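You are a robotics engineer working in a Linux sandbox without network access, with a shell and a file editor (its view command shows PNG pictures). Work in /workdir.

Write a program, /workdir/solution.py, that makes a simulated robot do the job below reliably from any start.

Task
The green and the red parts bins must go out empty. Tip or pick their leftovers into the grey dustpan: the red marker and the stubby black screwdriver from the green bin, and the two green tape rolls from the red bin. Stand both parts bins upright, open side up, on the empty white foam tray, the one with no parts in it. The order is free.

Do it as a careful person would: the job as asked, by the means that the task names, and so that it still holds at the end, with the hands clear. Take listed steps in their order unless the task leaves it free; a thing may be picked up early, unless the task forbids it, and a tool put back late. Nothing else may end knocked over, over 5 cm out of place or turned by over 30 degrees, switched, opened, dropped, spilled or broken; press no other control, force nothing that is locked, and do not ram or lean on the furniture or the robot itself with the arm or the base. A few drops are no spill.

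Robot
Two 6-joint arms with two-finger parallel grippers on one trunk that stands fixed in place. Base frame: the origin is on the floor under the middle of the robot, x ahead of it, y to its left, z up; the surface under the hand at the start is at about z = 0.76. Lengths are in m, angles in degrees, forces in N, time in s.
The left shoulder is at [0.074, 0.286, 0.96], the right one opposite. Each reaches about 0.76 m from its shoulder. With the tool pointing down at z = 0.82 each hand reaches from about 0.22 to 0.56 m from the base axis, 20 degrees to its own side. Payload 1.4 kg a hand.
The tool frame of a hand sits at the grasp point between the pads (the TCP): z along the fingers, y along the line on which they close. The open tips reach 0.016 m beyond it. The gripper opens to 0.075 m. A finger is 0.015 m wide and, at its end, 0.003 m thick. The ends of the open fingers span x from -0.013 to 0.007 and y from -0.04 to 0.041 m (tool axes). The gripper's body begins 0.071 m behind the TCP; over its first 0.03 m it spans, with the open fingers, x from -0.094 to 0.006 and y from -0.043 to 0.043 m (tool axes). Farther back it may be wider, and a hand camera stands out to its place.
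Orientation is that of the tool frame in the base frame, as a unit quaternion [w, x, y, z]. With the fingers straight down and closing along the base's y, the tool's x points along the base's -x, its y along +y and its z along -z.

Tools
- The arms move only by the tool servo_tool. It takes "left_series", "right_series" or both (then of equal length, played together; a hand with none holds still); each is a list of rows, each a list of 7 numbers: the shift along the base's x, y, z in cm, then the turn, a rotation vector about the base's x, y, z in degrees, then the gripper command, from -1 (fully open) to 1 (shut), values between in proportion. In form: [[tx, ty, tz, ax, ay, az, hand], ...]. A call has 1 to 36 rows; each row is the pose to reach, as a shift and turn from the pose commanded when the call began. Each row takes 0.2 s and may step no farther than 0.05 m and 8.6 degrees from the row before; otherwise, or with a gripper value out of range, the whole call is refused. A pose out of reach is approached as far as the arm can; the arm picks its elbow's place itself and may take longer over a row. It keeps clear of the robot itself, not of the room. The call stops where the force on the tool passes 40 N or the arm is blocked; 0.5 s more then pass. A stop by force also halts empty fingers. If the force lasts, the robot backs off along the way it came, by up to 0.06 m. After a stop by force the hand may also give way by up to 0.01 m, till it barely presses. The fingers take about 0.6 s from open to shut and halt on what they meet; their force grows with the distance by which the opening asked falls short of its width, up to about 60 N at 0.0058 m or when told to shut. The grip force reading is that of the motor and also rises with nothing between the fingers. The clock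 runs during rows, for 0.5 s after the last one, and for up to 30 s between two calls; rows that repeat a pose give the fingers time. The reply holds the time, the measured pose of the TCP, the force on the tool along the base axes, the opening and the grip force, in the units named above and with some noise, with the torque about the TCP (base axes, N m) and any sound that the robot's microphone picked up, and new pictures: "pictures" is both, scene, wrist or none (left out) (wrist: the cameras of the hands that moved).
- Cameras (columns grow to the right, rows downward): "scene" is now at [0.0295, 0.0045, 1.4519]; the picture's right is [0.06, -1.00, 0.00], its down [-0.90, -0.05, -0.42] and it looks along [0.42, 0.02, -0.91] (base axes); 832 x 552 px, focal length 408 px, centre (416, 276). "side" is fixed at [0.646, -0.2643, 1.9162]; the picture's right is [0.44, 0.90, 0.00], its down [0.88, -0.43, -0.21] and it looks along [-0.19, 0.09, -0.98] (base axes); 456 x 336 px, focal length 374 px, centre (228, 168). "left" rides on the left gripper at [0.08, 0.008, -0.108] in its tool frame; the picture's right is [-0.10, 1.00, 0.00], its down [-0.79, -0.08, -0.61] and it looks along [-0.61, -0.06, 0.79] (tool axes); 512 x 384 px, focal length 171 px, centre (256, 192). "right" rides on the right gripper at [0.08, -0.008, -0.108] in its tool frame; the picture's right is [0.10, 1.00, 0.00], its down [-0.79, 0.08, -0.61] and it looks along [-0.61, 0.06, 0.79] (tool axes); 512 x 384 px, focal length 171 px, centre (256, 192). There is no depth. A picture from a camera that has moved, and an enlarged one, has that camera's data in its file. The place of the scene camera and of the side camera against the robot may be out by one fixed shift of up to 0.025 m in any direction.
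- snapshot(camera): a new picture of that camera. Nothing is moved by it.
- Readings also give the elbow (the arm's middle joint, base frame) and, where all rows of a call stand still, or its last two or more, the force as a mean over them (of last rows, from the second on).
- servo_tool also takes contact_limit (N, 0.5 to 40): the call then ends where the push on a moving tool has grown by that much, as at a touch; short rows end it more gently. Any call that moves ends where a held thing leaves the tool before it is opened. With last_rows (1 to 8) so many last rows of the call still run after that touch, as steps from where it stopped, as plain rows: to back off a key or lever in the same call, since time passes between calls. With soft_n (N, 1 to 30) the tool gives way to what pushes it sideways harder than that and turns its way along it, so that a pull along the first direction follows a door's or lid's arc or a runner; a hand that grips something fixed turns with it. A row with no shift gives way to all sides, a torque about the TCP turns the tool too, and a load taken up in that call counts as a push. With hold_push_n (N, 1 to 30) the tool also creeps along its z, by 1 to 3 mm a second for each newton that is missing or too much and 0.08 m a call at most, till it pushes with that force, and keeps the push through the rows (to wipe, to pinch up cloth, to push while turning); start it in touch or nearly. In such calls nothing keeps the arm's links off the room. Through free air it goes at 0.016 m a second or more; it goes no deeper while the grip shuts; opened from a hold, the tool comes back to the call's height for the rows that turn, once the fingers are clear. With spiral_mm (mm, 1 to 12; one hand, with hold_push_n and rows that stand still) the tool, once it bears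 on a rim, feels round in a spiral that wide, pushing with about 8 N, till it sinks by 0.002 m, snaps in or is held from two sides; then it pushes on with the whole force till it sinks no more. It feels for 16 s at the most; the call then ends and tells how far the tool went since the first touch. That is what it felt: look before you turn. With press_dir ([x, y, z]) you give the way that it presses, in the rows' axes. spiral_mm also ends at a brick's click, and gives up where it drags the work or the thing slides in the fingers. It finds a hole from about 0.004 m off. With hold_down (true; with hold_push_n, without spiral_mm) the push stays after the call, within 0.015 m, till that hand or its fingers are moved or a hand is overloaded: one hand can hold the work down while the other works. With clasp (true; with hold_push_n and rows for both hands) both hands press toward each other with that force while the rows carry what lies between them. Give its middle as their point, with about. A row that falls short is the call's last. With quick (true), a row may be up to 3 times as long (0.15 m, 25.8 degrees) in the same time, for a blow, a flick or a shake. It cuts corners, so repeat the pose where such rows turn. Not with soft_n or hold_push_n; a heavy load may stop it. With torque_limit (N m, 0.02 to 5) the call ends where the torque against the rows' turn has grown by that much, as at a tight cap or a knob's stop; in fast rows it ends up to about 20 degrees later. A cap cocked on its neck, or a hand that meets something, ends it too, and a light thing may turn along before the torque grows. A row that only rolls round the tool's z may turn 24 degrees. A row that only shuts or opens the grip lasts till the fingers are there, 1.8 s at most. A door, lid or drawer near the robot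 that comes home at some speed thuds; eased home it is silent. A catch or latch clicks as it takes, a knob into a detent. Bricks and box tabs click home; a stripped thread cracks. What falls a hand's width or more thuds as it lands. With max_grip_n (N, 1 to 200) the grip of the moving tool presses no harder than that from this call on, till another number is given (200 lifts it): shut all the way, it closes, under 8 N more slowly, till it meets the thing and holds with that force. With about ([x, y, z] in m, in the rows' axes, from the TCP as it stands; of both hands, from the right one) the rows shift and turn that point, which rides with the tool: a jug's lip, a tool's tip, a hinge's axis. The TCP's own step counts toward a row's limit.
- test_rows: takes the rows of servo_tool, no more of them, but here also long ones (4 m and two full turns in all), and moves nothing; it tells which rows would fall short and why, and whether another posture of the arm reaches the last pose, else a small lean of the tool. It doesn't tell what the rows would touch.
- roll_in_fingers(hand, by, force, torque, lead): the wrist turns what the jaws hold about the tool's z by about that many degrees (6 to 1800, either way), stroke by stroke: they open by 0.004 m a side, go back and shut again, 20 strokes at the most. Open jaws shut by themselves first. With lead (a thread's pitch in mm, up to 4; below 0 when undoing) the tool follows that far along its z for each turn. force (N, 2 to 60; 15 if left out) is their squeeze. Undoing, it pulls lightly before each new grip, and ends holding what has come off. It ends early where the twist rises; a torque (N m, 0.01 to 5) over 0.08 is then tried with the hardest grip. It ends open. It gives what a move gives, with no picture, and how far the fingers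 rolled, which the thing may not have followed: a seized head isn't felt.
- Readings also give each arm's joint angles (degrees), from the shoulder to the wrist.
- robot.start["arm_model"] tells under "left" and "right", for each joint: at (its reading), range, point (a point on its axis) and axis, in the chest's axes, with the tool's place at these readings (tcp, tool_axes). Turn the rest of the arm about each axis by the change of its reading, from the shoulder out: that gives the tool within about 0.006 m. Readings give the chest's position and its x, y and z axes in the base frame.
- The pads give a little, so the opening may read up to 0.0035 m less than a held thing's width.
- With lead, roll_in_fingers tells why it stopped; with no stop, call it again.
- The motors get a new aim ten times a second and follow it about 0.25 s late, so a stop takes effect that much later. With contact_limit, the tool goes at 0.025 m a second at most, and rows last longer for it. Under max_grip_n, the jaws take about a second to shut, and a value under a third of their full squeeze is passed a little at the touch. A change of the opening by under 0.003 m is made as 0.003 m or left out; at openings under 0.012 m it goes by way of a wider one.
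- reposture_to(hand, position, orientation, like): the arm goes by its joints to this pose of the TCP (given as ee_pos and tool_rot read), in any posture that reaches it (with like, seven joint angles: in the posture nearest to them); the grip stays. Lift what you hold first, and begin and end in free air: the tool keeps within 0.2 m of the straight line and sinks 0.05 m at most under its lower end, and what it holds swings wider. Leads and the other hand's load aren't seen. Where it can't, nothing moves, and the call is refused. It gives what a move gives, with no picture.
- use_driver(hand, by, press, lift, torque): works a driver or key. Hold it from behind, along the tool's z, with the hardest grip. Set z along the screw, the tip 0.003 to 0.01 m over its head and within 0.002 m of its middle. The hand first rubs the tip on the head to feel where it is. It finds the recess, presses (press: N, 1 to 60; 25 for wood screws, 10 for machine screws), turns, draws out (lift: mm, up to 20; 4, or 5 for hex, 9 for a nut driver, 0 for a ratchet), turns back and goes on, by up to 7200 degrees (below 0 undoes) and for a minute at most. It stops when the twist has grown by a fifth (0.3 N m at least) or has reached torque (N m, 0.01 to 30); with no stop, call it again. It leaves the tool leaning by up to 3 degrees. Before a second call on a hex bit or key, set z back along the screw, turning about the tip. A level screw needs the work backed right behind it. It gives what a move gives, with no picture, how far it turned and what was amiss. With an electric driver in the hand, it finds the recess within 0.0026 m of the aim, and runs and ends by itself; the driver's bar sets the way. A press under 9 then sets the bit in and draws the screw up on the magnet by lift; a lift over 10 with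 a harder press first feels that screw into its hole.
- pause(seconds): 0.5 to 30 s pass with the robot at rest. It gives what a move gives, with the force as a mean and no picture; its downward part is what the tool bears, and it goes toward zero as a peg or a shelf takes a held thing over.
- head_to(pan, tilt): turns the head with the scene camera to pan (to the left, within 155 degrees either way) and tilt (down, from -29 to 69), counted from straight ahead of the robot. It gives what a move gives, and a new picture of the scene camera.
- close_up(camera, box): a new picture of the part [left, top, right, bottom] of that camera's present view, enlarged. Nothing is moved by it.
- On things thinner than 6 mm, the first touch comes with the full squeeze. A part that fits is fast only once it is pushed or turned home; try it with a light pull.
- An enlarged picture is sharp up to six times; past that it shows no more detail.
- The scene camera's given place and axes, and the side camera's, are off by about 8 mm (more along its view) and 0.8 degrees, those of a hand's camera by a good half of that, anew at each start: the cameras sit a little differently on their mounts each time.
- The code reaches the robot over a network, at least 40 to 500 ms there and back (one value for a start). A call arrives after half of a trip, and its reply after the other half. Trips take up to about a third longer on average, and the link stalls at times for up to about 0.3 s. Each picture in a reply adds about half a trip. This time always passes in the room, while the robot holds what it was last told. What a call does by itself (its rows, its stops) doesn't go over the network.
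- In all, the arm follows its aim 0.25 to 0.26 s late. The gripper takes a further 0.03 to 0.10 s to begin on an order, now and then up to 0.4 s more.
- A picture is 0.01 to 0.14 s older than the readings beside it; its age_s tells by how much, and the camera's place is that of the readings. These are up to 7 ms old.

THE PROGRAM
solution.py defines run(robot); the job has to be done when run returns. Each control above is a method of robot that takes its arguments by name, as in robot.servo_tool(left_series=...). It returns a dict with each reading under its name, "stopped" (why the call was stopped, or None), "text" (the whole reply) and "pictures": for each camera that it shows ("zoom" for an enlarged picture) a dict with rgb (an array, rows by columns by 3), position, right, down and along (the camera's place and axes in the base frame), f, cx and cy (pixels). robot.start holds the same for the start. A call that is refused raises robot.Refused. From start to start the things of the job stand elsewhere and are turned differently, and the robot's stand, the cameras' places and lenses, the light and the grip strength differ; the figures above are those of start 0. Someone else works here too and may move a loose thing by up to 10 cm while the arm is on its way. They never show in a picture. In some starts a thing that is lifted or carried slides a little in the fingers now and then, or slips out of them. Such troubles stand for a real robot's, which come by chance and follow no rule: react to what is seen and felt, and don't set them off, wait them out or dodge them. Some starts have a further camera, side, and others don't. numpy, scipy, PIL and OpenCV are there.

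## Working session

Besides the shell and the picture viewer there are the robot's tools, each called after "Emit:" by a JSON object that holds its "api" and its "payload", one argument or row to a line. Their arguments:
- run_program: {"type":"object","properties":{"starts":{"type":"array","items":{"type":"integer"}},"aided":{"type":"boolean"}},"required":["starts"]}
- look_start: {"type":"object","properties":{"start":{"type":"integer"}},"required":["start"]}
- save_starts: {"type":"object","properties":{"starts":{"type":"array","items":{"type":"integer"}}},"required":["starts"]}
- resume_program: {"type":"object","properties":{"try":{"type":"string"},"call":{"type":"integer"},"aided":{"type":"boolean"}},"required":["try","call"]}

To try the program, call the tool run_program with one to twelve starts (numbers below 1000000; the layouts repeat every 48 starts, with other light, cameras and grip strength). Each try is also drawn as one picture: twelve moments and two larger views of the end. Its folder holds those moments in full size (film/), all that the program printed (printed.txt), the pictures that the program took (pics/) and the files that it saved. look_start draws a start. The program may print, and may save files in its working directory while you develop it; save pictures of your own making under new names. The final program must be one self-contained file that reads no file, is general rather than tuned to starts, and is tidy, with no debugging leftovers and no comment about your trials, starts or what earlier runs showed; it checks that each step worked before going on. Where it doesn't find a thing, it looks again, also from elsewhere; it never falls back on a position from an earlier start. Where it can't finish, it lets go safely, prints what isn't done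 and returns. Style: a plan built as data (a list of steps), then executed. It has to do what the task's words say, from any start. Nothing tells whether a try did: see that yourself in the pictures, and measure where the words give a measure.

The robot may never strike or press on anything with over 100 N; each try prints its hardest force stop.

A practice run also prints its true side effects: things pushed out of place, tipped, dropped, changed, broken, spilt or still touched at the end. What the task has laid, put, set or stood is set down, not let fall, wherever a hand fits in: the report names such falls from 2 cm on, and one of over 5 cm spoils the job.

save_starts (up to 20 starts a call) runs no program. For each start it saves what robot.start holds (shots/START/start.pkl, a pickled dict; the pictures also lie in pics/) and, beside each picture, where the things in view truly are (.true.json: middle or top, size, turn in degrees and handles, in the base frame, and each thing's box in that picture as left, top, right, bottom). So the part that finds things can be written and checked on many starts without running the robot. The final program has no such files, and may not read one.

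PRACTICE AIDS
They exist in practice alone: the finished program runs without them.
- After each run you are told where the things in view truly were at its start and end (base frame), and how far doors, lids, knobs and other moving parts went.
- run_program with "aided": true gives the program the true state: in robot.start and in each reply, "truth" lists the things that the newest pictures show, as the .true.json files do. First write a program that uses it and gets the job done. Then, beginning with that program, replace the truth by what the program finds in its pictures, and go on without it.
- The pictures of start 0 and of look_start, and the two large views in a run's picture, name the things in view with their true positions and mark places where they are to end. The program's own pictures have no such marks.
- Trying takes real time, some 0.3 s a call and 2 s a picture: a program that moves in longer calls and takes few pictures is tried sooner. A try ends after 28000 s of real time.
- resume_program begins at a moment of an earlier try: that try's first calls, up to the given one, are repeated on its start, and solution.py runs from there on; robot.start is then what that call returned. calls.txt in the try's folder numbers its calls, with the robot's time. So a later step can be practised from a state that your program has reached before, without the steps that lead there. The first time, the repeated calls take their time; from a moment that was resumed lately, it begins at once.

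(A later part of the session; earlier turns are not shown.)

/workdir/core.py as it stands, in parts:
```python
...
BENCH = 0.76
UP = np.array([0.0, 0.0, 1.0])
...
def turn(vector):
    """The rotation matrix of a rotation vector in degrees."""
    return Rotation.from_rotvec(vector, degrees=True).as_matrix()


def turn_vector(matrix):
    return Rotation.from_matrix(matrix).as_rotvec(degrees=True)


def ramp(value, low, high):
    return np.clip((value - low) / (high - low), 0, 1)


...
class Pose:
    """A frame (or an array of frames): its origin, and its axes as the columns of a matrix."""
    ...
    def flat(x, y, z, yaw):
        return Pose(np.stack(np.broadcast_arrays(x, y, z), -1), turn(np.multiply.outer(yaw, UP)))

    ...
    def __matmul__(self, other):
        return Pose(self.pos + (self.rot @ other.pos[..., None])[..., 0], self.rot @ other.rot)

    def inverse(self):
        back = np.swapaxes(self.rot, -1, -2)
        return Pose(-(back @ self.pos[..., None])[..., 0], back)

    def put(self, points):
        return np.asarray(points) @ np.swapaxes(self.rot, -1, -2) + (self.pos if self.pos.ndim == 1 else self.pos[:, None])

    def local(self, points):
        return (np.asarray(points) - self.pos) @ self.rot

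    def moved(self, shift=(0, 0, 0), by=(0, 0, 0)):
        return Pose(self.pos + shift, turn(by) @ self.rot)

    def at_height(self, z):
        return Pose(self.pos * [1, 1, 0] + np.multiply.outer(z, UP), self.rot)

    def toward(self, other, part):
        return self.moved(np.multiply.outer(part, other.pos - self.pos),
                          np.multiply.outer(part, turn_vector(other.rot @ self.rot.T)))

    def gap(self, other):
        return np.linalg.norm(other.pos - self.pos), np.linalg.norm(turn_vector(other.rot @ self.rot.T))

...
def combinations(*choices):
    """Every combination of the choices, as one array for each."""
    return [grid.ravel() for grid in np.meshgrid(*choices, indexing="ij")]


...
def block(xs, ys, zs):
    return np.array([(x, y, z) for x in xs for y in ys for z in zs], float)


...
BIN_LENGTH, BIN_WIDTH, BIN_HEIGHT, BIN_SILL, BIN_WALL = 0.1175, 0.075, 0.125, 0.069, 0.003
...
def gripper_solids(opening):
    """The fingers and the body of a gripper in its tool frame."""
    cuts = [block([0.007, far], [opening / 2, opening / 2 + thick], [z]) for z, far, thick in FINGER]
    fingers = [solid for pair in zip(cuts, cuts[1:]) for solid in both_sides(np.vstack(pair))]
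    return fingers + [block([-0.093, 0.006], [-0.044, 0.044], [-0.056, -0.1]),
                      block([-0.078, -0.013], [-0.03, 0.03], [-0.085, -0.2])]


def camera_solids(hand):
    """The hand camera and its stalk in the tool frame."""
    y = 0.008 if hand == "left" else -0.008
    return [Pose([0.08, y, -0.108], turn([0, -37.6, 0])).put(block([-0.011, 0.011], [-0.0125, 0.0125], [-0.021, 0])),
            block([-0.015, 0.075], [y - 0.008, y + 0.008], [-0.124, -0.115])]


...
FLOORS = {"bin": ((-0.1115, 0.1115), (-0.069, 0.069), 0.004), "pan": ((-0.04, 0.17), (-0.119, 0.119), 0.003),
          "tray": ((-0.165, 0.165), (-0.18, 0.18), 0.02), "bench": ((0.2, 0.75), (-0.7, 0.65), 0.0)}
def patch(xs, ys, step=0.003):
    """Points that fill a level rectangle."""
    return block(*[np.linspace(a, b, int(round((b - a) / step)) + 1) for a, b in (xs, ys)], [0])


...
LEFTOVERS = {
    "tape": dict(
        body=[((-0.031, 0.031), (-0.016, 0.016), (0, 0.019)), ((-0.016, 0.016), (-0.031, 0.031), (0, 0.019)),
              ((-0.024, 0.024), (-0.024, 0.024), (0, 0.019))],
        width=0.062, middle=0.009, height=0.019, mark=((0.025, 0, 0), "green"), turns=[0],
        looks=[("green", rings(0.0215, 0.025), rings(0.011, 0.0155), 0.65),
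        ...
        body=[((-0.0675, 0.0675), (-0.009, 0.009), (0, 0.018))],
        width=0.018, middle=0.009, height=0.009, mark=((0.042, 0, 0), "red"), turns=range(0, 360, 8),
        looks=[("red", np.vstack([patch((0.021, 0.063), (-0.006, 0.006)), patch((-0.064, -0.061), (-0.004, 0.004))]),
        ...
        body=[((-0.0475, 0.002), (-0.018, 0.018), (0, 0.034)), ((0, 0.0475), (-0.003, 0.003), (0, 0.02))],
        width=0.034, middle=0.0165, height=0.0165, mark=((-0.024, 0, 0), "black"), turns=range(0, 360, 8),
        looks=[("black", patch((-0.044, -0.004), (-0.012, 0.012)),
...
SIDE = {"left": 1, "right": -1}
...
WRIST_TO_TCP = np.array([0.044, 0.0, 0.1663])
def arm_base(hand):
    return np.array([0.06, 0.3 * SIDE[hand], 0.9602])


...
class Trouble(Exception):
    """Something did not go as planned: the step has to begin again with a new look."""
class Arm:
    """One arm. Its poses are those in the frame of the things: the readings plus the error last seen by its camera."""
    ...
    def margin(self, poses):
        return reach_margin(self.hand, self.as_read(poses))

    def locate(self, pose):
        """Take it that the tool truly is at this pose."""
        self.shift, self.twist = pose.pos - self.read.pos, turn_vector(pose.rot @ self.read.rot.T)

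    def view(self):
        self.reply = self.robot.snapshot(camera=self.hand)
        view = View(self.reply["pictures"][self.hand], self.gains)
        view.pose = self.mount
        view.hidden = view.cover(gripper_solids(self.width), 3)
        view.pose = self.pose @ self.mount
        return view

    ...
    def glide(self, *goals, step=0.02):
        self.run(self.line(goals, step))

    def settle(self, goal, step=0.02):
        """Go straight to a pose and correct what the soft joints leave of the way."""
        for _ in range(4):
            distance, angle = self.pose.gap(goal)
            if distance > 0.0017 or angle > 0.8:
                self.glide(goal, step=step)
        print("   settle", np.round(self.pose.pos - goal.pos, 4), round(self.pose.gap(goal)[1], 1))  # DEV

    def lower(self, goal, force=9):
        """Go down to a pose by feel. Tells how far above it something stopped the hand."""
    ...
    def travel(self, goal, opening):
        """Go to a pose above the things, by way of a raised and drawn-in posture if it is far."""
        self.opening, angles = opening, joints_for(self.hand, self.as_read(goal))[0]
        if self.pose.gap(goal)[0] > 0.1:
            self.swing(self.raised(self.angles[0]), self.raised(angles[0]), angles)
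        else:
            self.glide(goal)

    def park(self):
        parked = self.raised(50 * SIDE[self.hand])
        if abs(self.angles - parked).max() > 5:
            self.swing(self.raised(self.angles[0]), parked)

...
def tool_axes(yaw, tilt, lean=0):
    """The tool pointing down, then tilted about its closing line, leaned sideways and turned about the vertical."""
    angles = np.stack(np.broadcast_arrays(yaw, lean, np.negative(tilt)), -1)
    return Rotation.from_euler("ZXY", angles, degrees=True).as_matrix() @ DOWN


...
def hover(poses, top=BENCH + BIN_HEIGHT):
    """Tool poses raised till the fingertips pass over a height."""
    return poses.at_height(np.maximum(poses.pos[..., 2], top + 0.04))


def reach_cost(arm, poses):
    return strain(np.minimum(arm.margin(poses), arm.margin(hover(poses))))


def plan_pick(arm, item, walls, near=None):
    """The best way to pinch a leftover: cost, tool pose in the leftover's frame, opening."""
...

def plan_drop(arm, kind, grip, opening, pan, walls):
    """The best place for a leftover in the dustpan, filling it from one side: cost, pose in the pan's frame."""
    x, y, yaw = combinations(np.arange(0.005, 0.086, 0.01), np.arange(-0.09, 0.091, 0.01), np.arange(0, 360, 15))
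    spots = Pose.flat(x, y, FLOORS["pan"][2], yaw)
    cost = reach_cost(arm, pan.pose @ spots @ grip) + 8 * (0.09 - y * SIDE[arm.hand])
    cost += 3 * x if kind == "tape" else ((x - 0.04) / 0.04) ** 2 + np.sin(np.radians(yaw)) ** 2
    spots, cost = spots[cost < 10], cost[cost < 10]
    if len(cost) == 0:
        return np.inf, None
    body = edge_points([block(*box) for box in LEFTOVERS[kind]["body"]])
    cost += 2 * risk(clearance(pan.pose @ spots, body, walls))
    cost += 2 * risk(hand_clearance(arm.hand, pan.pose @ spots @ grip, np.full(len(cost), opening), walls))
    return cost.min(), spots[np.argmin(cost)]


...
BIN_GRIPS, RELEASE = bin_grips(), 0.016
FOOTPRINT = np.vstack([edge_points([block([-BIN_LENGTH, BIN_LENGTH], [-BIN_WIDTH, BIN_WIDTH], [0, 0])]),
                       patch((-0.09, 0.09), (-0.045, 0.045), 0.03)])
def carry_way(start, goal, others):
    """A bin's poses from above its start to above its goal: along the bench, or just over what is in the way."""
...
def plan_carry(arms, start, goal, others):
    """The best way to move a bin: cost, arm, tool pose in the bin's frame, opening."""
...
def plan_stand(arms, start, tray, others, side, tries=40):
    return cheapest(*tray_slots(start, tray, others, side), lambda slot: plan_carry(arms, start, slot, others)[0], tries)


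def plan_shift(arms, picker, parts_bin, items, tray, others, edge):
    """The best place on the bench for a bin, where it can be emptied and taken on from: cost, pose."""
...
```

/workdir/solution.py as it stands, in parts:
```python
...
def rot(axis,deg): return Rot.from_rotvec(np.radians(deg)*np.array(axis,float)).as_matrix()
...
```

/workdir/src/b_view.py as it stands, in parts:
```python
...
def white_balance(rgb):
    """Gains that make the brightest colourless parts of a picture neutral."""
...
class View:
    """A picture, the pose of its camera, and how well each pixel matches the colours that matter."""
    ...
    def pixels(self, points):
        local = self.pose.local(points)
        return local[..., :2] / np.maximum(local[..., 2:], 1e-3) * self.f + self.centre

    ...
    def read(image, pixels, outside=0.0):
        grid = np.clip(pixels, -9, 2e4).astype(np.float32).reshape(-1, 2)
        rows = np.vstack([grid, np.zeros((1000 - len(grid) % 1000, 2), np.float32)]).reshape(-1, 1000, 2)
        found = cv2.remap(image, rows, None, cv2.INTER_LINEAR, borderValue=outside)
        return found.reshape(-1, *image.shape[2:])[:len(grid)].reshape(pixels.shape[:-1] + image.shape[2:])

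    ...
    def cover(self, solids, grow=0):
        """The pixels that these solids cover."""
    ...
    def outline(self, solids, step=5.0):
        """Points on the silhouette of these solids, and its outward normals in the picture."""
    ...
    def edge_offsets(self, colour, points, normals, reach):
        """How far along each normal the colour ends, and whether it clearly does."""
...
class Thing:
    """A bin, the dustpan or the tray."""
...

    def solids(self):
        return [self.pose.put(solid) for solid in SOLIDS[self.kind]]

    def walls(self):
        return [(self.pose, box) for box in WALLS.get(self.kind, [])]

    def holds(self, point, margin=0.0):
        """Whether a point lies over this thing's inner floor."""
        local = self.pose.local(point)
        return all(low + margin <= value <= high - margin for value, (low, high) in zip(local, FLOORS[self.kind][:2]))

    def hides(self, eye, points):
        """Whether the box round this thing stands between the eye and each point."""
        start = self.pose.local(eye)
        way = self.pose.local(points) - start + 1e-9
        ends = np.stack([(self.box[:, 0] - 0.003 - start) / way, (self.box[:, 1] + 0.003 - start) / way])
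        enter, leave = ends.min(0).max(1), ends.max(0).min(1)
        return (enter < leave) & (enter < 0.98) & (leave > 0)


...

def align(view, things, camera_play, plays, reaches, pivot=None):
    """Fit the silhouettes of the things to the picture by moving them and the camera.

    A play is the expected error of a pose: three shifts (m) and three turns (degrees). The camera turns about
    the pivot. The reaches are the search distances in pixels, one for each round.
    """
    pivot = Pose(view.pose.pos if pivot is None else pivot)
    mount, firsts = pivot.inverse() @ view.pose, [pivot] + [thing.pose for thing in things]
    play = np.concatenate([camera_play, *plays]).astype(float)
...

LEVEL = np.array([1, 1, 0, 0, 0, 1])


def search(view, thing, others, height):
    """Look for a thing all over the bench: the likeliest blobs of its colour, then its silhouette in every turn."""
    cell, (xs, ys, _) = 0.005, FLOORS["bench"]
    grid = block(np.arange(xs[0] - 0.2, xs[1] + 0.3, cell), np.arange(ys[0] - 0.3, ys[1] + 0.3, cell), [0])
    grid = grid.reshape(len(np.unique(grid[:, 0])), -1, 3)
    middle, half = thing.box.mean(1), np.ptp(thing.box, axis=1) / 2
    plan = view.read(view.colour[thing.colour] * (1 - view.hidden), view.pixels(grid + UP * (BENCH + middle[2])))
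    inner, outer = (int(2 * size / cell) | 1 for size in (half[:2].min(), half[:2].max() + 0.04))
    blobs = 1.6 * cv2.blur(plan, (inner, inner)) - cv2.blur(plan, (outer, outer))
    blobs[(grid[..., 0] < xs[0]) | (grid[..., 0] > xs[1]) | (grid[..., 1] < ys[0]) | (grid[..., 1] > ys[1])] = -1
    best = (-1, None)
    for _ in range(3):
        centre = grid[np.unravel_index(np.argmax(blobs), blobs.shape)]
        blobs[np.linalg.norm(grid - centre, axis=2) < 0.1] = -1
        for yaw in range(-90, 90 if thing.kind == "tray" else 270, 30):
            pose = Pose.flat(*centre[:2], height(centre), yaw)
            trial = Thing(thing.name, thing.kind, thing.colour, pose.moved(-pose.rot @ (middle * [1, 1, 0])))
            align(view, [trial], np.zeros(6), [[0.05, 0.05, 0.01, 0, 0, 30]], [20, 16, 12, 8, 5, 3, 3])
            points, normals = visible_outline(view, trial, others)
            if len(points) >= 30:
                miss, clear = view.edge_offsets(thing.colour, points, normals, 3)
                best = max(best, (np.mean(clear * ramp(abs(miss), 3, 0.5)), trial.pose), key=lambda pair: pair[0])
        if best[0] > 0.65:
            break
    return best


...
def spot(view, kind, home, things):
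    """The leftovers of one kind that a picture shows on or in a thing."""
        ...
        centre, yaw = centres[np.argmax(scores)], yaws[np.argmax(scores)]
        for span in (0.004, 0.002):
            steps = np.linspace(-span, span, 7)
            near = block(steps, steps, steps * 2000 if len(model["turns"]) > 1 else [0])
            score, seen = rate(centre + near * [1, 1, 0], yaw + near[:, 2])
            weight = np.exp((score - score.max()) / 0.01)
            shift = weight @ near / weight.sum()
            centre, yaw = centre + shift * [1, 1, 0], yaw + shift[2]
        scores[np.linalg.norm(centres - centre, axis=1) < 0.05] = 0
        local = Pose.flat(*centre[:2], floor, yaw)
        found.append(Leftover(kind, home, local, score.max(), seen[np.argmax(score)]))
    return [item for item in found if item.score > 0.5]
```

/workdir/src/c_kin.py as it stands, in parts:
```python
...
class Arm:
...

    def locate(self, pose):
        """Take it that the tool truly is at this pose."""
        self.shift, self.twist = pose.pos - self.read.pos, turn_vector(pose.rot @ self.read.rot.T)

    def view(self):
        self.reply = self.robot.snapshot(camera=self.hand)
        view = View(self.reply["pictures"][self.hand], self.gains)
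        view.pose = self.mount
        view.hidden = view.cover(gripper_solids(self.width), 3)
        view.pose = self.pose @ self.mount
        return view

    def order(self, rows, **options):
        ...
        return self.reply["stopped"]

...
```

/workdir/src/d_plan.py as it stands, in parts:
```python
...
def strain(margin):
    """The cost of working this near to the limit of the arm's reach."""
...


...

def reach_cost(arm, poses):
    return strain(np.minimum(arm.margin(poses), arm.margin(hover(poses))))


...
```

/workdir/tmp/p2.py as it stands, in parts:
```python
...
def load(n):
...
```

View /workdir/tmp/a.png

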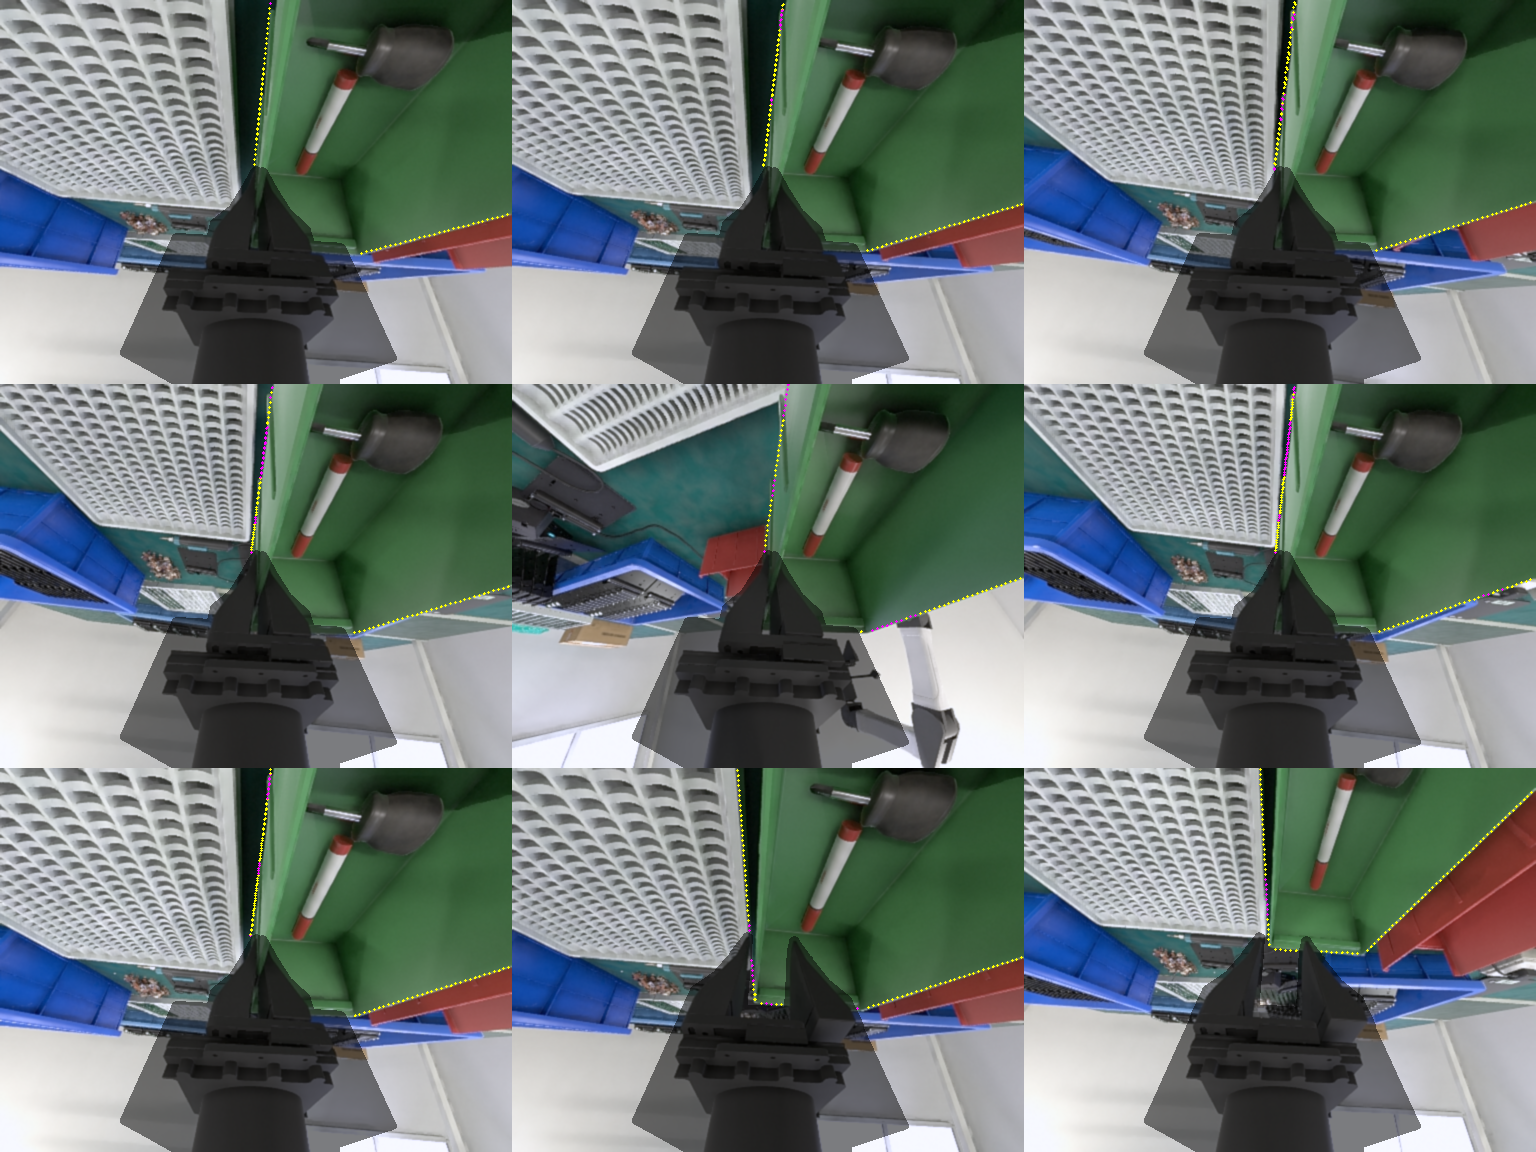

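```bash
cd /workdir && python3 - <<'E'
s=open('src/d_plan.py').read()
old=s[s.index('def plan_drop'):s.index('    spots, cost = spots[cost < 10], cost[cost < 10]\n    if len(cost) == 0:')]
new='''def plan_drop(arm, kind, grip, opening, pan, wish, walls):
    """The best place for a leftover in the dustpan near the one wished for: cost, pose in the pan's frame."""
    x, y, yaw = combinations(np.arange(0.005, 0.091, 0.005), np.arange(-0.09, 0.091, 0.005), np.arange(0, 360, 15))
    spots = Pose.flat(x, y, FLOORS["pan"][2], yaw)
    cost = reach_cost(arm, pan.pose @ spots @ grip) + np.hypot(x - wish[0], y - wish[1]) / 0.015
    if kind != "tape":
        cost += 2 * np.sin(np.radians(yaw)) ** 2
    keep = np.argsort(cost + 3 * (np.round(x / 0.005) % 3 + np.round(y / 0.005) % 3 > 0))[:2500]
    spots, cost = spots[keep], cost[keep]
'''
s=s.replace(old,new).replace('''    spots, cost = spots[cost < 10], cost[cost < 10]
    if len(cost) == 0:
        return np.inf, None
''','')
s+='''

def plan_view(arm, points, weights, walls):
    """The pose from which the hand camera best shows some points: the weight shown, the pose, which are shown."""
    steps = np.arange(-0.12, 0.121, 0.04)
    dx, dy, yaw, tilt, lean = combinations(steps, steps, np.arange(-90, 91, 30), [0, 15, 30], [-20, 0, 20])
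    top = max(frame.pos[2] + box[2][1] for frame, box in walls)
    poses = Pose(np.average(points, axis=0, weights=weights) + np.c_[dx, dy, 0 * dx], tool_axes(yaw, tilt, lean))
    poses = poses.at_height(top + 0.055)
    poses = poses[arm.margin(poses) > 0.4]
    if len(poses.pos) == 0:
        return 0, None, None
    eyes = poses @ arm.mount
    x, y, z = np.moveaxis(eyes.inverse().put(points), -1, 0)
    shown = (abs(x) < 1.1 * z) & (y > -0.95 * z) & (y < -0.15 * z) & in_sight(eyes.pos, points, walls)
    way = points - eyes.pos[:, None]
    worth = (shown * -way[..., 2] / np.linalg.norm(way, axis=2)) @ weights
    best = np.argmax(worth)
    return worth[best], poses[best], shown[best]
'''
open('src/d_plan.py','w').write(s)
s=open('src/b_view.py').read()
old=s[s.index('    def hides(self'):s.index('def align(')]
new='''
def in_sight(eyes, points, walls):
    """For each eye and each point, whether none of the walls stands between them."""
    clear = np.ones((len(eyes), len(points)), bool)
    for frame, box in walls:
        start = frame.local(eyes)[:, None]
        way = frame.local(points) - start + 1e-9
        ends = np.stack([(limit - start) / way for limit in np.transpose(box)])
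        enter, leave = ends.min(0).max(-1), ends.max(0).min(-1)
        clear &= (enter >= leave) | (enter > 0.98) | (leave < 0)
    return clear


def visible_outline(view, thing, others):
    points, normals = view.outline(thing.solids())
    boxes = [(other.pose, other.box + [-0.003, 0.003]) for other in others if other is not thing]
    keep = in_sight(view.pose.pos[None], points, boxes)[0]
    return points[keep], normals[keep]


'''
s=s.replace(old,new)
open('src/b_view.py','w').write(s)
s=open('src/c_kin.py').read()
s=s.replace('''    def view(self):''','''    def solids(self):
        """Rough solids round the arm and its gripper."""
        joints = [arm_base(self.hand), np.array(self.reply[self.hand + "_elbow"]), self.read.put(-WRIST_TO_TCP)]
        ball = block(*[[-0.05, 0.05]] * 3)
        return [np.vstack([ball + a, ball + b]) for a, b in zip(joints, joints[1:])] + \\
               [self.pose.put(solid) for solid in gripper_solids(self.width) + camera_solids(self.hand)]

    def view(self):''')
open('src/c_kin.py','w').write(s)
E
cat > src/e_job.py <<'E'


# ---------------------------------------------------------------- the job

class Job:
    """What is known of the bench, and the skills that work on it."""

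    HEAD = [(0, 58), (12, 62), (-12, 52)]

    def __init__(self, robot):
        self.robot, self.arms = robot, [Arm(robot, hand) for hand in SIDE]
        self.things = {name: Thing(name, kind, colour) for name, kind, colour in THINGS}
        self.pan, self.tray = self.things["dustpan"], self.things["tray"]
        self.bins = [thing for thing in self.things.values() if thing.kind == "bin"]
        self.items, self.head, self.scene_fix, self.gains, self.edge, self.eye = [], None, None, None, None, None
        self.fresh = False

    def others(self, thing=None):
        return [other for other in self.things.values() if other is not thing and other.pose is not None]

    def walls(self, but=None):
        return [wall for thing in self.others() + self.items if thing is not but for wall in thing.walls()]

    @property
    def picker(self):
        return min(self.arms, key=lambda arm: np.linalg.norm(arm_base(arm.hand) - self.pan.pose.pos))

    def level_under(self, point):
        on_tray = self.tray.pose is not None and self.tray.holds(point)
        return BENCH + FLOORS["tray"][2] * on_tray

    # ---- seeing

    def scene(self, head):
        if head == self.head:
            reply = self.robot.snapshot(camera="scene")
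        else:
            self.head, reply = head, self.robot.head_to(pan=head[0], tilt=head[1])
        picture = reply["pictures"]["scene"]
        if self.gains is None:
            self.gains = white_balance(picture["rgb"])
        view = View(picture, self.gains)
        view.hidden = view.cover([solid for arm in self.arms for solid in arm.solids()], 8)
        return view

    def fit_scene(self, view):
        """Follow the things in a scene picture and search for those that have gone. Tells which are missing."""
        given, missing = view.pose, []
        view.pose = given @ (self.scene_fix or Pose())
        for thing in self.things.values():
            if thing.pose is not None:
                align(view, [thing], np.zeros(6), [LEVEL * [0.02, 0.02, 0, 0, 0, 8]], [8, 5, 3, 3])
                if outline_match(view, thing, self.others()) > 0.6:
                    continue
            score, pose = search(view, thing, self.others(thing), self.level_under if thing.kind == "bin" else lambda _: BENCH)
            print("   search", thing.name, round(score, 2))  # DEV
            if score > 0.4:
                thing.pose = pose.at_height(self.level_under(pose.pos) if thing.kind == "bin" else BENCH)
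            else:
                missing.append(thing.name)
        if not missing:
            play = [0.015] * 3 + [0.8] * 3 if self.scene_fix is None else [0.001] * 3 + [0.05] * 3
            align(view, self.others(), play, [LEVEL * [0.05, 0.05, 0, 0, 0, 10]] * 4, [8, 5, 3, 3, 3])
            self.scene_fix, self.eye = given.inverse() @ view.pose, view.pose.pos
        return missing

    def survey(self):
        """Find all things and the leftovers in sight with the scene camera."""
        for head in self.HEAD:
            view = self.scene(head)
            missing = self.fit_scene(view)
            if not missing:
                break
        else:
            raise Trouble("cannot find the " + " or the ".join(missing))
        if self.edge is None:
            self.edge = bench_edge(view)
        self.items, self.fresh = [], True
        self.note(view, self.bins + [self.pan])
        DEV.seen("survey", self, view)  # DEV

    def note(self, view, homes):
        """Add the leftovers that a picture shows to those known, in place of older sightings of them."""
        found = [item for home in homes for kind in LEFTOVERS for item in spot(view, kind, home, self.others())]
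        self.items = found + [old for old in self.items if not any(new.is_at(old) for new in found)]
        return found

    def look(self, arm, load=None, sure=True):
        """Work out from a picture of the hand camera where the hand truly is among the things."""
        view, tool, things = arm.view(), arm.pose, self.others(load)
        reaches = [30, 24, 18, 12, 8, 5]
        if load:
            align(view, [load], [0.003, 0.003, 0.008, 2, 5, 2], [np.zeros(6)], reaches + [3, 3], tool.pos)
            load.pose = tool @ arm.mount @ view.pose.inverse() @ load.pose
            view.pose = tool @ arm.mount
            view.hidden = np.maximum(view.hidden, view.cover(load.solids(), 5))
        firsts = [thing.pose for thing in things]
        play = [0.006] * 3 + [2] * 3 if sure else [0.02] * 3 + [3] * 3
        align(view, things, play, [LEVEL * [0.002, 0.002, 0, 0, 0, 0.5]] * len(things), reaches, tool.pos)
        align(view, things, [0.004] * 3 + [1] * 3, [LEVEL * [0.004, 0.004, 0, 0, 0, 1]] * len(things), [8, 5, 3, 3, 3], tool.pos)
        seen = view.pose @ arm.mount.inverse()
        DEV.seen("look", self, view, arm, tool, seen)  # DEV
        lost = [thing.name for thing in things if thing.seen > 40 and thing.match < 0.35]
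        if lost:
            for thing, pose in zip(things, firsts):
                thing.pose = pose
            raise Trouble(f"the {lost[0]} is not where it was")
        arm.locate(seen)
        if load:
            load.pose = seen @ tool.inverse() @ load.pose
        return view

    def find(self, kind, source):
        """A leftover that is not yet in the dustpan; the hand cameras look where the scene camera cannot."""
        def best():
            loose = [item for item in self.items if item.kind == kind and item.home is not self.pan]
            return max(loose, key=lambda item: item.score + (item.home is source), default=None)

        for home in sorted(self.bins, key=lambda home: home is not source):
            xs, ys, floor = FLOORS[home.kind]
            points = home.pose.put(patch(np.add(xs, [0.025, -0.025]), np.add(ys, [0.025, -0.025]), 0.02) + UP * 0.02)
            weights = np.where(in_sight(self.eye[None], points, self.walls())[0], 0.2, 1.0)
            for _ in range(2):
                if best():
                    return best()
                views = [(*plan_view(arm, points, weights, self.walls()), arm) for arm in self.arms]
                worth, pose, shown, arm = max(views, key=lambda view: view[0] * (1.3 if view[3] is self.picker else 1))
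                if worth < 1:
                    break
                self.go(arm, pose, arm.WIDEST)
                self.note(self.look(arm, sure=False), [home])
                weights = weights * ~shown + 1e-3
        if not best():
            raise Trouble(f"cannot find the {kind}")
        return best()

    # ---- moving

    def go(self, arm, pose, opening):
        self.fresh = False
        for other in self.arms:
            if other is not arm:
                other.park()
        arm.travel(pose, opening)

    def withdraw(self):
        """Take the hands up and out of the way."""
        for arm in self.arms:
            top = max([thing.pose.pos[2] + thing.box[2, 1] for thing in self.others()], default=BENCH + BIN_HEIGHT)
            way = arm.pose.toward(hover(arm.pose, top), np.linspace(0, 1, 12))
            way = way[arm.margin(way) > 0]
            if len(way.pos) and way.pos[-1, 2] > arm.pose.pos[2] + 0.01:
                arm.glide(way[-1], step=0.012)
            arm.park()

    def pick(self, item):
        """Take a leftover and lift it clear. Tells the tool's pose in its frame."""
        arm, model = self.picker, LEFTOVERS[item.kind]
        cost, grip, opening = plan_pick(arm, item, self.walls(item))
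        self.go(arm, hover(item.pose @ grip), opening)
        for attempt in range(4):
            found = self.note(self.look(arm, sure=attempt > 0), [item.home])
            item = min([new for new in found if new.kind == item.kind], default=None,
                       key=lambda new: np.linalg.norm(new.pose.pos - item.pose.pos))
            if item is None:
                raise Trouble("the leftover is not where it was")
            cost, grip, arm.opening = plan_pick(arm, item, self.walls(item), arm.pose)
            print("   pick", item.kind, round(cost, 1), arm.opening)  # DEV
            if cost > 20:
                raise Trouble(f"the hand has no room to take the {item.kind}")
            distance, angle = arm.pose.gap(hover(item.pose @ grip))
            arm.settle(hover(item.pose @ grip))
            if distance < 0.012 and angle < 6:
                break
        above = UP * (model["body"][0][2][1] + 0.012)
        if arm.lower((item.pose @ grip).moved(above)) > 0.012:
            raise Trouble("the hand met something on its way down")
        item = self.look_closely(arm, item)
        arm.settle((item.pose @ grip).moved(above), 0.005)
        if arm.lower(item.pose @ grip) > 0.007:
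            raise Trouble(f"the fingers came down on the {item.kind}")
        arm.grip(0, 25)
        print("   width", arm.width)  # DEV
        if abs(arm.width - model["width"]) > 0.006:
            arm.grip(opening)
            raise Trouble(f"the fingers missed the {item.kind}")
        self.items.remove(item)
        grip = item.pose.inverse() @ arm.pose
        grip = grip.moved(-grip.rot[:, 1] * ((grip.pos - model["pinch"]) @ grip.rot[:, 1]))
        arm.glide(hover(arm.pose), step=0.012)
        return grip

    def look_closely(self, arm, item):
        view = self.look(arm)
        found = [new for new in self.note(view, [item.home]) if new.is_at(item)]
        return found[0] if found else item

    def drop(self, kind, grip, wish):
        """Lay the leftover in the hand into the dustpan."""
        arm = self.picker
        opening = min(LEFTOVERS[kind]["width"] + 0.014, arm.WIDEST)
        for attempt in range(2):
            cost, place = plan_drop(arm, kind, grip, opening, self.pan, wish, self.walls())
            print("   drop", kind, round(cost, 1), place.pos, place.yaw)  # DEV
            if attempt == 0:
                arm.glide(hover(self.pan.pose @ place @ grip))
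                self.look(arm)
        arm.settle((self.pan.pose @ place @ grip).moved(UP * 0.07))
        self.look(arm)
        arm.settle((self.pan.pose @ place @ grip).moved(UP * 0.06))
        if arm.lower((self.pan.pose @ place @ grip).moved(UP * -0.003)) > 0.015:
            raise Trouble("something is in the way in the dustpan")
        arm.grip(opening)

    def carry(self, parts_bin, goal):
        """Take a bin by a side wall, and slide or lift it to a new place."""
        others = self.others(parts_bin)
        cost, arm, grip, opening = plan_carry(self.arms, parts_bin.pose, goal, others)
        print("   carry", parts_bin.name, round(cost, 1), arm.hand, grip.pos, opening, goal.pos, goal.yaw)  # DEV
        on_tray = self.tray.pose.inverse() @ goal if self.tray.holds(goal.pos) else None
        self.go(arm, (parts_bin.pose @ grip).moved(UP * 0.06), opening)
        for attempt in range(3):
            self.look(arm, sure=attempt > 0)
            above = (parts_bin.pose @ grip).moved(UP * 0.045)
            distance, angle = arm.pose.gap(above)
            arm.settle(above)
            if attempt and distance < 0.006:
                break
        if arm.lower(parts_bin.pose @ grip) > 0.008:
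            raise Trouble(f"the fingers came down on the {parts_bin.name}")
        arm.grip(0)
        print("   width", arm.width)  # DEV
        if not 0.0012 < arm.width < 0.007:
            arm.grip(opening)
            raise Trouble(f"the fingers missed the {parts_bin.name}")
        grip = parts_bin.pose.inverse() @ arm.pose
        grip.pos[1] = np.sign(grip.pos[1]) * (BIN_WIDTH - 0.002)
        parts_bin.pose = arm.pose @ grip.inverse()

        def bring(*poses, step=0.012):
            nonlocal grip
            arm.glide(*[pose @ grip for pose in poses], step=step)
            parts_bin.pose = arm.pose @ grip.inverse()
            self.look(arm, parts_bin)
            grip = parts_bin.pose.inverse() @ arm.pose
            DEV.held(parts_bin, grip)  # DEV

        start = Pose.flat(*parts_bin.pose.pos[:2], self.level_under(parts_bin.pose.pos), parts_bin.pose.yaw)
        way = carry_way(start, goal, others)
        if way.pos[0, 2] > start.pos[2] + 0.01:
            bring(start.moved(UP * 0.03))
        if way.pos[0, 2] > start.pos[2] + 0.06:
            bring(way[0])
        bring(*[way[k] for k in range(len(way.pos))], step=0.021)
        if on_tray is not None:
            bring(self.tray.pose.__matmul__(on_tray).moved(UP * 0.022))
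            goal = self.tray.pose @ on_tray
            arm.settle(goal.moved(UP * 0.018) @ grip, 0.005)
        arm.lower(goal.moved(UP * -0.003) @ grip)
        arm.grip(RELEASE)
        parts_bin.pose = goal

    def make_room(self, parts_bin):
        """Move a bin to where it can be emptied and taken on from."""
        items = [item for item in self.items if item.home is parts_bin]
        cost, spot_pose = plan_shift(self.arms, self.picker, parts_bin, items, self.tray, self.others(parts_bin), self.edge)
        if spot_pose is None:
            raise Trouble(f"there is no good place for the {parts_bin.name}")
        self.carry(parts_bin, spot_pose)

    # ---- the steps

    def is_cleared(self, kind, source, count, wish):
        return sum(item.kind == kind and item.home is self.pan for item in self.items) >= count

    def clear(self, kind, source, count, wish):
        item = self.find(kind, self.things[source])
        if plan_pick(self.picker, item, self.walls(item))[0] > 2.5 and item.home.kind == "bin":
            return self.make_room(item.home)
        self.drop(kind, self.pick(item), wish)

    def is_stood(self, name):
        corners = self.things[name].pose.put(FOOTPRINT * 0.97)
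        return all(self.tray.holds(corner, -0.003) for corner in corners)

    def stand(self, name):
        parts_bin = self.things[name]
        cost, slot = plan_stand(self.arms, parts_bin.pose, self.tray, self.others(parts_bin), SIDE[self.picker.hand])
        if cost > 4.5:
            return self.make_room(parts_bin)
        self.carry(parts_bin, slot)


THINGS = [("tray", "tray", "white"), ("red bin", "bin", "red"), ("green bin", "bin", "green"), ("dustpan", "pan", "grey")]

# Each step: what it is for, its test, its action, and their arguments.
PLAN = [
    ("the first tape roll into the dustpan", Job.is_cleared, Job.clear, ("tape", "red bin", 1, (0.015, 0.065))),
    ("the second tape roll into the dustpan", Job.is_cleared, Job.clear, ("tape", "red bin", 2, (0.088, 0.06))),
    ("the red bin onto the tray", Job.is_stood, Job.stand, ("red bin",)),
    ("the marker into the dustpan", Job.is_cleared, Job.clear, ("marker", "green bin", 1, (0.05, -0.005))),
    ("the screwdriver into the dustpan", Job.is_cleared, Job.clear, ("screwdriver", "green bin", 1, (0.04, -0.06))),
    ("the green bin onto the tray", Job.is_stood, Job.stand, ("green bin",)),
]


def run(robot):
    job = Job(robot)
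    for purpose, is_done, act, arguments in PLAN:
        for _ in range(4):
            try:
                if not job.fresh:
                    job.withdraw()
                    job.survey()
                if is_done(job, *arguments):
                    break
                print("step:", purpose)
                act(job, *arguments)
            except Trouble as trouble:
                print("trouble:", trouble)
                job.fresh = False
E
python3 - <<'E'
s=open('/workdir/src/b_view.py').read()
s=s.replace('''LEVEL = np.array([1, 1, 0, 0, 0, 1])

''','''LEVEL = np.array([1, 1, 0, 0, 0, 1])


def outline_match(view, thing, others):
    """How much of a thing's visible silhouette the picture bears out."""
    points, normals = visible_outline(view, thing, others)
    if len(points) < 30:
        return 0.0
    miss, clear = view.edge_offsets(thing.colour, points, normals, 3)
    return np.mean(clear * ramp(abs(miss), 3, 0.5))


def bench_edge(view):
    """How far ahead of the robot the bench begins."""
    xs = np.arange(0.1, 0.6, 0.002)
    lines = block(xs, np.arange(-0.6, 0.6, 0.01), [BENCH]).reshape(len(xs), -1, 3)
    share = view.read(view.colour["bench"], view.pixels(lines)).mean(1)
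    return xs[np.argmax(share > 0.15)]

''')
old=s[s.index("            points, normals = visible_outline(view, trial, others)"):s.index("        if best[0] > 0.65:")]
s=s.replace(old,"            best = max(best, (outline_match(view, trial, others), trial.pose), key=lambda pair: pair[0])\n")
s=s.replace('''    def walls(self):
        return [(self.pose, box) for box in LEFTOVERS[self.kind]["body"]]
''','''    def walls(self):
        return [(self.pose, box) for box in LEFTOVERS[self.kind]["body"]]

    def is_at(self, other):
        return self.kind == other.kind and np.linalg.norm(self.pose.pos - other.pose.pos) < 0.045
''')
s=s.replace("scores[np.linalg.norm(centres - centre, axis=1) < 0.05] = 0","""scores[np.linalg.norm(centres - centre, axis=1) < 0.05] = 0
        scores[np.linalg.norm(np.repeat(marks, len(model["turns"]), axis=0) - centre - turn(yaw * UP) @ mark, axis=1) < 0.03] = 0""")
open('/workdir/src/b_view.py','w').write(s)
s=open('/workdir/src/a_geom.py').read()
s=s.replace('width=0.062, middle=0.009,','width=0.062, middle=0.009, pinch=(0, 0, 0.009),').replace('width=0.018, middle=0.009,','width=0.018, middle=0.009, pinch=(0, 0, 0.009),').replace('width=0.034, middle=0.0165,','width=0.034, middle=0.0165, pinch=(-0.023, 0, 0.0165),')
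open('/workdir/src/a_geom.py','w').write(s)
E
cat > src/z_dev.py <<'E'


import pickle, time, traceback
np.set_printoptions(precision=4, suppress=True, linewidth=200)


class DEV:
    log, views, truth = [], [], None

    @staticmethod
    def seen(tag, job, view, arm=None, tool=None, seen=None):
        things = job.others()
        s = ' '.join(f'{t.name[:3]} {t.match:.2f}/{t.seen}' for t in things if t.seen)
        if arm:
            s += f' d {np.round((seen.pos - tool.pos) * 1000, 1)} {np.round(turn_vector(seen.rot @ tool.rot.T), 1)}'
        else:
            s += ' | ' + ' '.join(f'{t.name[:3]} {t.pose.pos[0]:.3f},{t.pose.pos[1]:.3f},{t.pose.yaw:.0f}' for t in things) + f' edge {job.edge:.3f}'
            s += '\n      ' + ' '.join(f'{i.home.name[:3]}/{i.kind[:2]} {i.local.pos[0]:.3f},{i.local.pos[1]:.3f},{i.local.yaw:.0f} s{i.score:.2f} v{i.shown:.1f} |' for i in job.items)
        print(f'  [{len(DEV.log)}] {tag}', s)
        DEV.views.append(dict(call=len(DEV.log), tag=tag, hand=arm.hand if arm else 'scene', pose=(view.pose.pos, view.pose.rot),
                              prior=None if tool is None else (tool.pos, tool.rot), mount=(arm.mount.pos, arm.mount.rot) if arm else None,
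                              gains=arm.gains if arm else job.gains, hidden=np.packbits(view.hidden > .5),
                              things={t.name: (t.pose.pos.copy(), t.pose.rot.copy()) for t in things}))

    @staticmethod
    def held(b, grip):
        print('      held', b.pose.pos, f'yaw {b.pose.yaw:.1f} tilt {b.pose.tilt:.1f} grip', grip.pos)


class Spy:
    def __init__(self, robot):
        self._robot, self.start, self.Refused = robot, robot.start, robot.Refused

    def __getattr__(self, name):
        def call(**kw):
            reply = getattr(self._robot, name)(**kw)
            DEV.log.append(dict(name=name, kw=kw, reply=reply))
            extra = [l for l in reply['text'].split('\n') if any(w in l for w in ('reach', 'sound', 'short', 'heard'))]
            if extra or (reply['stopped'] and 'contact_limit' not in kw):
                print(f'  [{len(DEV.log)}] !!', extra, reply['stopped'])
            return reply
        return call


_note = Job.note


def _noted(self, view, homes):
    found = _note(self, view, homes)
    if len(homes) == 1:
        print('      ' + ' '.join(f'{i.home.name[:3]}/{i.kind[:2]} {i.local.pos[0]:.4f},{i.local.pos[1]:.4f},{i.local.yaw:.0f} s{i.score:.2f} v{i.shown:.1f} |' for i in found))
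    return found


Job.note = _noted
_run = run


def run(robot):
    t0 = time.process_time()
    try:
        _run(Spy(robot))
    except Exception:
        print(traceback.format_exc())
    pickle.dump(dict(start=robot.start, log=DEV.log, views=DEV.views), open('log.pkl', 'wb'))
    print('END calls', len(DEV.log), 'pics', len(DEV.views), f'cpu {time.process_time() - t0:.0f}')
E
cat > build.sh <<'E'
#!/bin/bash
# ./build.sh -> dev build with logging;  ./build.sh final -> clean build
cd /workdir; cat src/[a-y]_*.py > core.py
if [ "$1" = final ]; then grep -v '# DEV$' core.py > solution.py; else cat core.py src/z_dev.py > solution.py; fi
python3 -m py_compile solution.py && rm -rf __pycache__
E
./build.sh; cd tmp; sed -i 's/cd,sp=plan_drop(L,it.kind,g,min(.075,LEFTOVERS\[it.kind\]\[.width.\]+.014),pan,/cd,sp=plan_drop(L,it.kind,g,min(.075,LEFTOVERS[it.kind]["width"]+.014),pan,[(0.015, 0.065),(0.088, 0.06),(0.05, -0.005),(0.04, -0.06)][len(inpan)],/' p2.py; python3 p2.py 0 1 2
```

```text
0 sd90
  red [0.4   0.019] -178 here [0.9 1.1 2.2] | 0.9 y2l0t15 drop 1.4 [0.02 0.05] 180 | 1.1 y2l0t30 drop 2.4 [0.09  0.055] 180 | stand 2.2 [-0.028 -0.094] u0.04 y2l0t35 0.03
  green [ 0.365 -0.153] 0 here [ 1.8 52.3  0.5] -> [ 0.385 -0.01 ] -22 by right 0.1 h0.003 | 0.5 y-22l0t-0 drop 1.3 [ 0.055 -0.015] 15 | 1.1 y67l-10t5 drop 1.8 [ 0.05 -0.07] 15 | stand 0.7 [0.    0.082] u0.00 y-22l-0t35 0.03 6.8s
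1 sd90
  red [0.51 0.07] -180 here [ 0.9  1.1 56.1] -> [0.485 0.09 ] -180 by left 0.1 h0.003 | 0.9 y-0l0t15 drop 1.4 [0.02 0.05] 180 | 1.1 y-0l0t30 drop 2.4 [0.09  0.055] 180 | stand 2.3 [-0.028 -0.094] u0.04 y-0l0t35 0.03
  green [ 0.478 -0.101] 1 here [51.6 52.3  0.5] -> [0.47 0.07] -14 by right 0.1 h0.003 | 0.8 y-14l0t-0 drop 3.9 [ 0.045 -0.03 ] 30 | 1.1 y76l-20t0 drop 5.1 [ 0.09  -0.065] 30 | stand 0.8 [-0.014  0.09 ] u0.00 y-14l0t25 0.03 8.7s
2 sd90
  red [0.51 0.07] -180 here [0.9 1.1 3.1] | 0.9 y-0l0t15 drop 1.4 [0.02 0.05] 180 | 1.1 y-0l0t30 drop 2.4 [0.09  0.055] 180 | stand 3.1 [-0.028 -0.094] u0.04 y-0l0t35 0.018
  green [ 0.496 -0.105] -174 here [ 0.8 52.3  0.5] -> [0.485 0.01 ] -166 by right 0.1 h0.003 | 0.3 y14l0t25 drop 1.2 [ 0.06  -0.015] -165 | 1.0 y-76l-10t15 drop 2.1 [ 0.05 -0.07] 15 | stand 0.6 [-0.014  0.082] u0.00 y13l0t35 0.03 6.8s
```

```bash
cd /workdir && python3 - <<'E'
s=open('src/d_plan.py').read()
s=s.replace('''def reach_cost(arm, poses):
    return strain(np.minimum(arm.margin(poses), arm.margin(hover(poses))))''','''def reach_cost(arm, poses, top=BENCH + BIN_HEIGHT):
    return strain(np.minimum(arm.margin(poses), arm.margin(hover(poses, top))))''')
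s=s.replace("cost = reach_cost(arm, pan.pose @ spots @ grip) +","cost = reach_cost(arm, pan.pose @ spots @ grip, BENCH + 0.05) +")
open('src/d_plan.py','w').write(s)
s=open('src/c_kin.py').read()
s=s.replace('''    def locate(self''','''    def drawn_in(self, pose):
        """This pose, moved toward the shoulder as far as it takes to reach it."""
        poses = pose.toward(Pose(arm_base(self.hand), pose.rot).at_height(pose.pos[2]), np.arange(0, 0.3, 0.01))
        return poses[np.argmax(self.margin(poses) > 0.2)]

    def locate(self''')
open('src/c_kin.py','w').write(s)
s=open('src/e_job.py').read()
s=s.replace("arm.glide(hover(self.pan.pose @ place @ grip))","arm.glide(arm.drawn_in(hover(self.pan.pose @ place @ grip)))")
s=s.replace("(0.05, -0.005)","(0.05, -0.015)").replace("(0.04, -0.06)","(0.045, -0.07)").replace("(0.015, 0.065)","(0.018, 0.06)")
open('src/e_job.py','w').write(s)
E
./build.sh
```

```text
(no output)
```

Emit:
{"api": "run_program", "payload": {
  "starts": [4],
  "aided": true
}}

```text
start 4: the program ran to its end; ended at 38 s after 7 calls; force stops 0; side effects: none; picture: runs/007_start4/film.png
truly, at the start (base frame, m): stubby screwdriver middle [0.395, -0.12, 0.78], turned -90.0 degrees; dustpan middle [0.432, 0.312, 0.792], turned 0.0 degrees; marker pen middle [0.48, -0.12, 0.773], turned 0.0 degrees; insulating tape middle [0.559, 0.077, 0.773], turned 91.0 degrees; insulating tape middle [0.459, 0.076, 0.773], turned 91.0 degrees; green parts bin middle [0.46, -0.12, 0.822], turned -90.0 degrees; side base tray top [0.51, -0.42, 0.78], turned -90.0 degrees; red reject bin middle [0.509, 0.077, 0.822], turned 91.0 degrees; side base tray middle [0.51, -0.42, 0.774], turned -90.0 degrees
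truly, at the end (base frame, m): stubby screwdriver middle [0.395, -0.12, 0.78], turned -90.0 degrees; dustpan middle [0.432, 0.312, 0.792], turned 0.0 degrees; marker pen middle [0.48, -0.12, 0.773], turned 0.0 degrees; insulating tape middle [0.559, 0.077, 0.773], turned 91.0 degrees; insulating tape middle [0.459, 0.076, 0.773], turned 91.0 degrees; green parts bin middle [0.46, -0.12, 0.822], turned -90.0 degrees; side base tray top [0.51, -0.42, 0.78], turned -90.0 degrees; red reject bin middle [0.509, 0.077, 0.822], turned 91.0 degrees; power supply cord middle [0.74, 0.094, 0.768]; side base tray middle [0.51, -0.42, 0.774], turned -90.0 degrees; power supply plug middle [0.73, 0.452, 0.805], turned -90.0 degrees; base cover middle [0.896, 0.172, 0.82], turned -85.0 degrees; base cover middle [0.91, 0.042, 0.82], turned -85.0 degrees; base cover middle [0.925, 0.177, 0.82], turned -84.0 degrees
truly, parts that move: tester's power switch turns from -12 (shut) to 12 (open) degrees: -12 at the start, -12 to -12 on the way, -12 at the end; green test button slides from 0 (shut) to 3 (open) mm: -0 at the start, -0 to -0 on the way, -0 at the end
   search tray 0.81
   search red bin 0.85
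   search green bin 0.92
   search dustpan 0.78
  [4] survey tra 0.97/102 red 0.86/93 gre 0.98/83 dus 0.87/133 | tra 0.520,-0.430,0 red 0.519,0.067,1 gre 0.468,-0.127,-180 dus 0.439,0.299,-0 edge 0.330
      red/ta 0.046,0.000,0 s0.84 v1.0 | red/ta -0.049,0.002,0 s0.64 v0.4 | gre/ma -0.025,0.001,179 s0.94 v1.0 | gre/sc 0.066,0.007,85 s0.77 v1.0 | dus/sc 0.136,0.062,-89 s0.63 v1.0 | dus/sc 0.141,-0.066,81 s0.63 v1.0 | dus/sc 0.142,-0.016,-77 s0.51 v1.0 |
step: the first tape roll into the dustpan
   carry red bin 0.1 left [0.    0.073 0.105] 0.03 [0.44 0.07 0.76] 1.3286544866705325
Traceback (most recent call last):
  File "solution.py", line 1307, in run
    _run(Spy(robot))
    ~~~~^^^^^^^^^^^^
  File "solution.py", line 1242, in run
    act(job, *arguments)
    ~~~^^^^^^^^^^^^^^^^^
  File "solution.py", line 1203, in clear
    return self.make_room(item.home)
           ~~~~~~~~~~~~~~^^^^^^^^^^^
  File "solution.py", line 1193, in make_room
    self.carry(parts_bin, spot_pose)
    ~~~~~~~~~~^^^^^^^^^^^^^^^^^^^^^^
  File "solution.py", line 1147, in carry
    self.look(arm, sure=attempt > 0)
    ~~~~~~~~~^^^^^^^^^^^^^^^^^^^^^^^
  File "solution.py", line 1014, in look
    view, tool, things = arm.view(), arm.pose, self.others(load)
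                         ~~~~~~~~^^
  File "solution.py", line 609, in view
    view.hidden = view.cover(gripper_solids(self.width), 3)
                                            ^^^^^^^^^^
  File "solution.py", line 581, in width
    return self.reply[self.hand + "_width"]
           ~~~~~~~~~~^^^^^^^^^^^^^^^^^^^^^^
KeyError: 'left_width'

END calls 7 pics 1 cpu 8
```

```bash
cd /workdir && python3 - <<'E'
s=open('src/c_kin.py').read()
s=s.replace('''        self.reply = self.robot.snapshot(camera=self.hand)
''','''        self.order([np.zeros(6)], pictures="wrist")
''')
open('src/c_kin.py','w').write(s)
E
./build.sh
```

```text
(no output)
```

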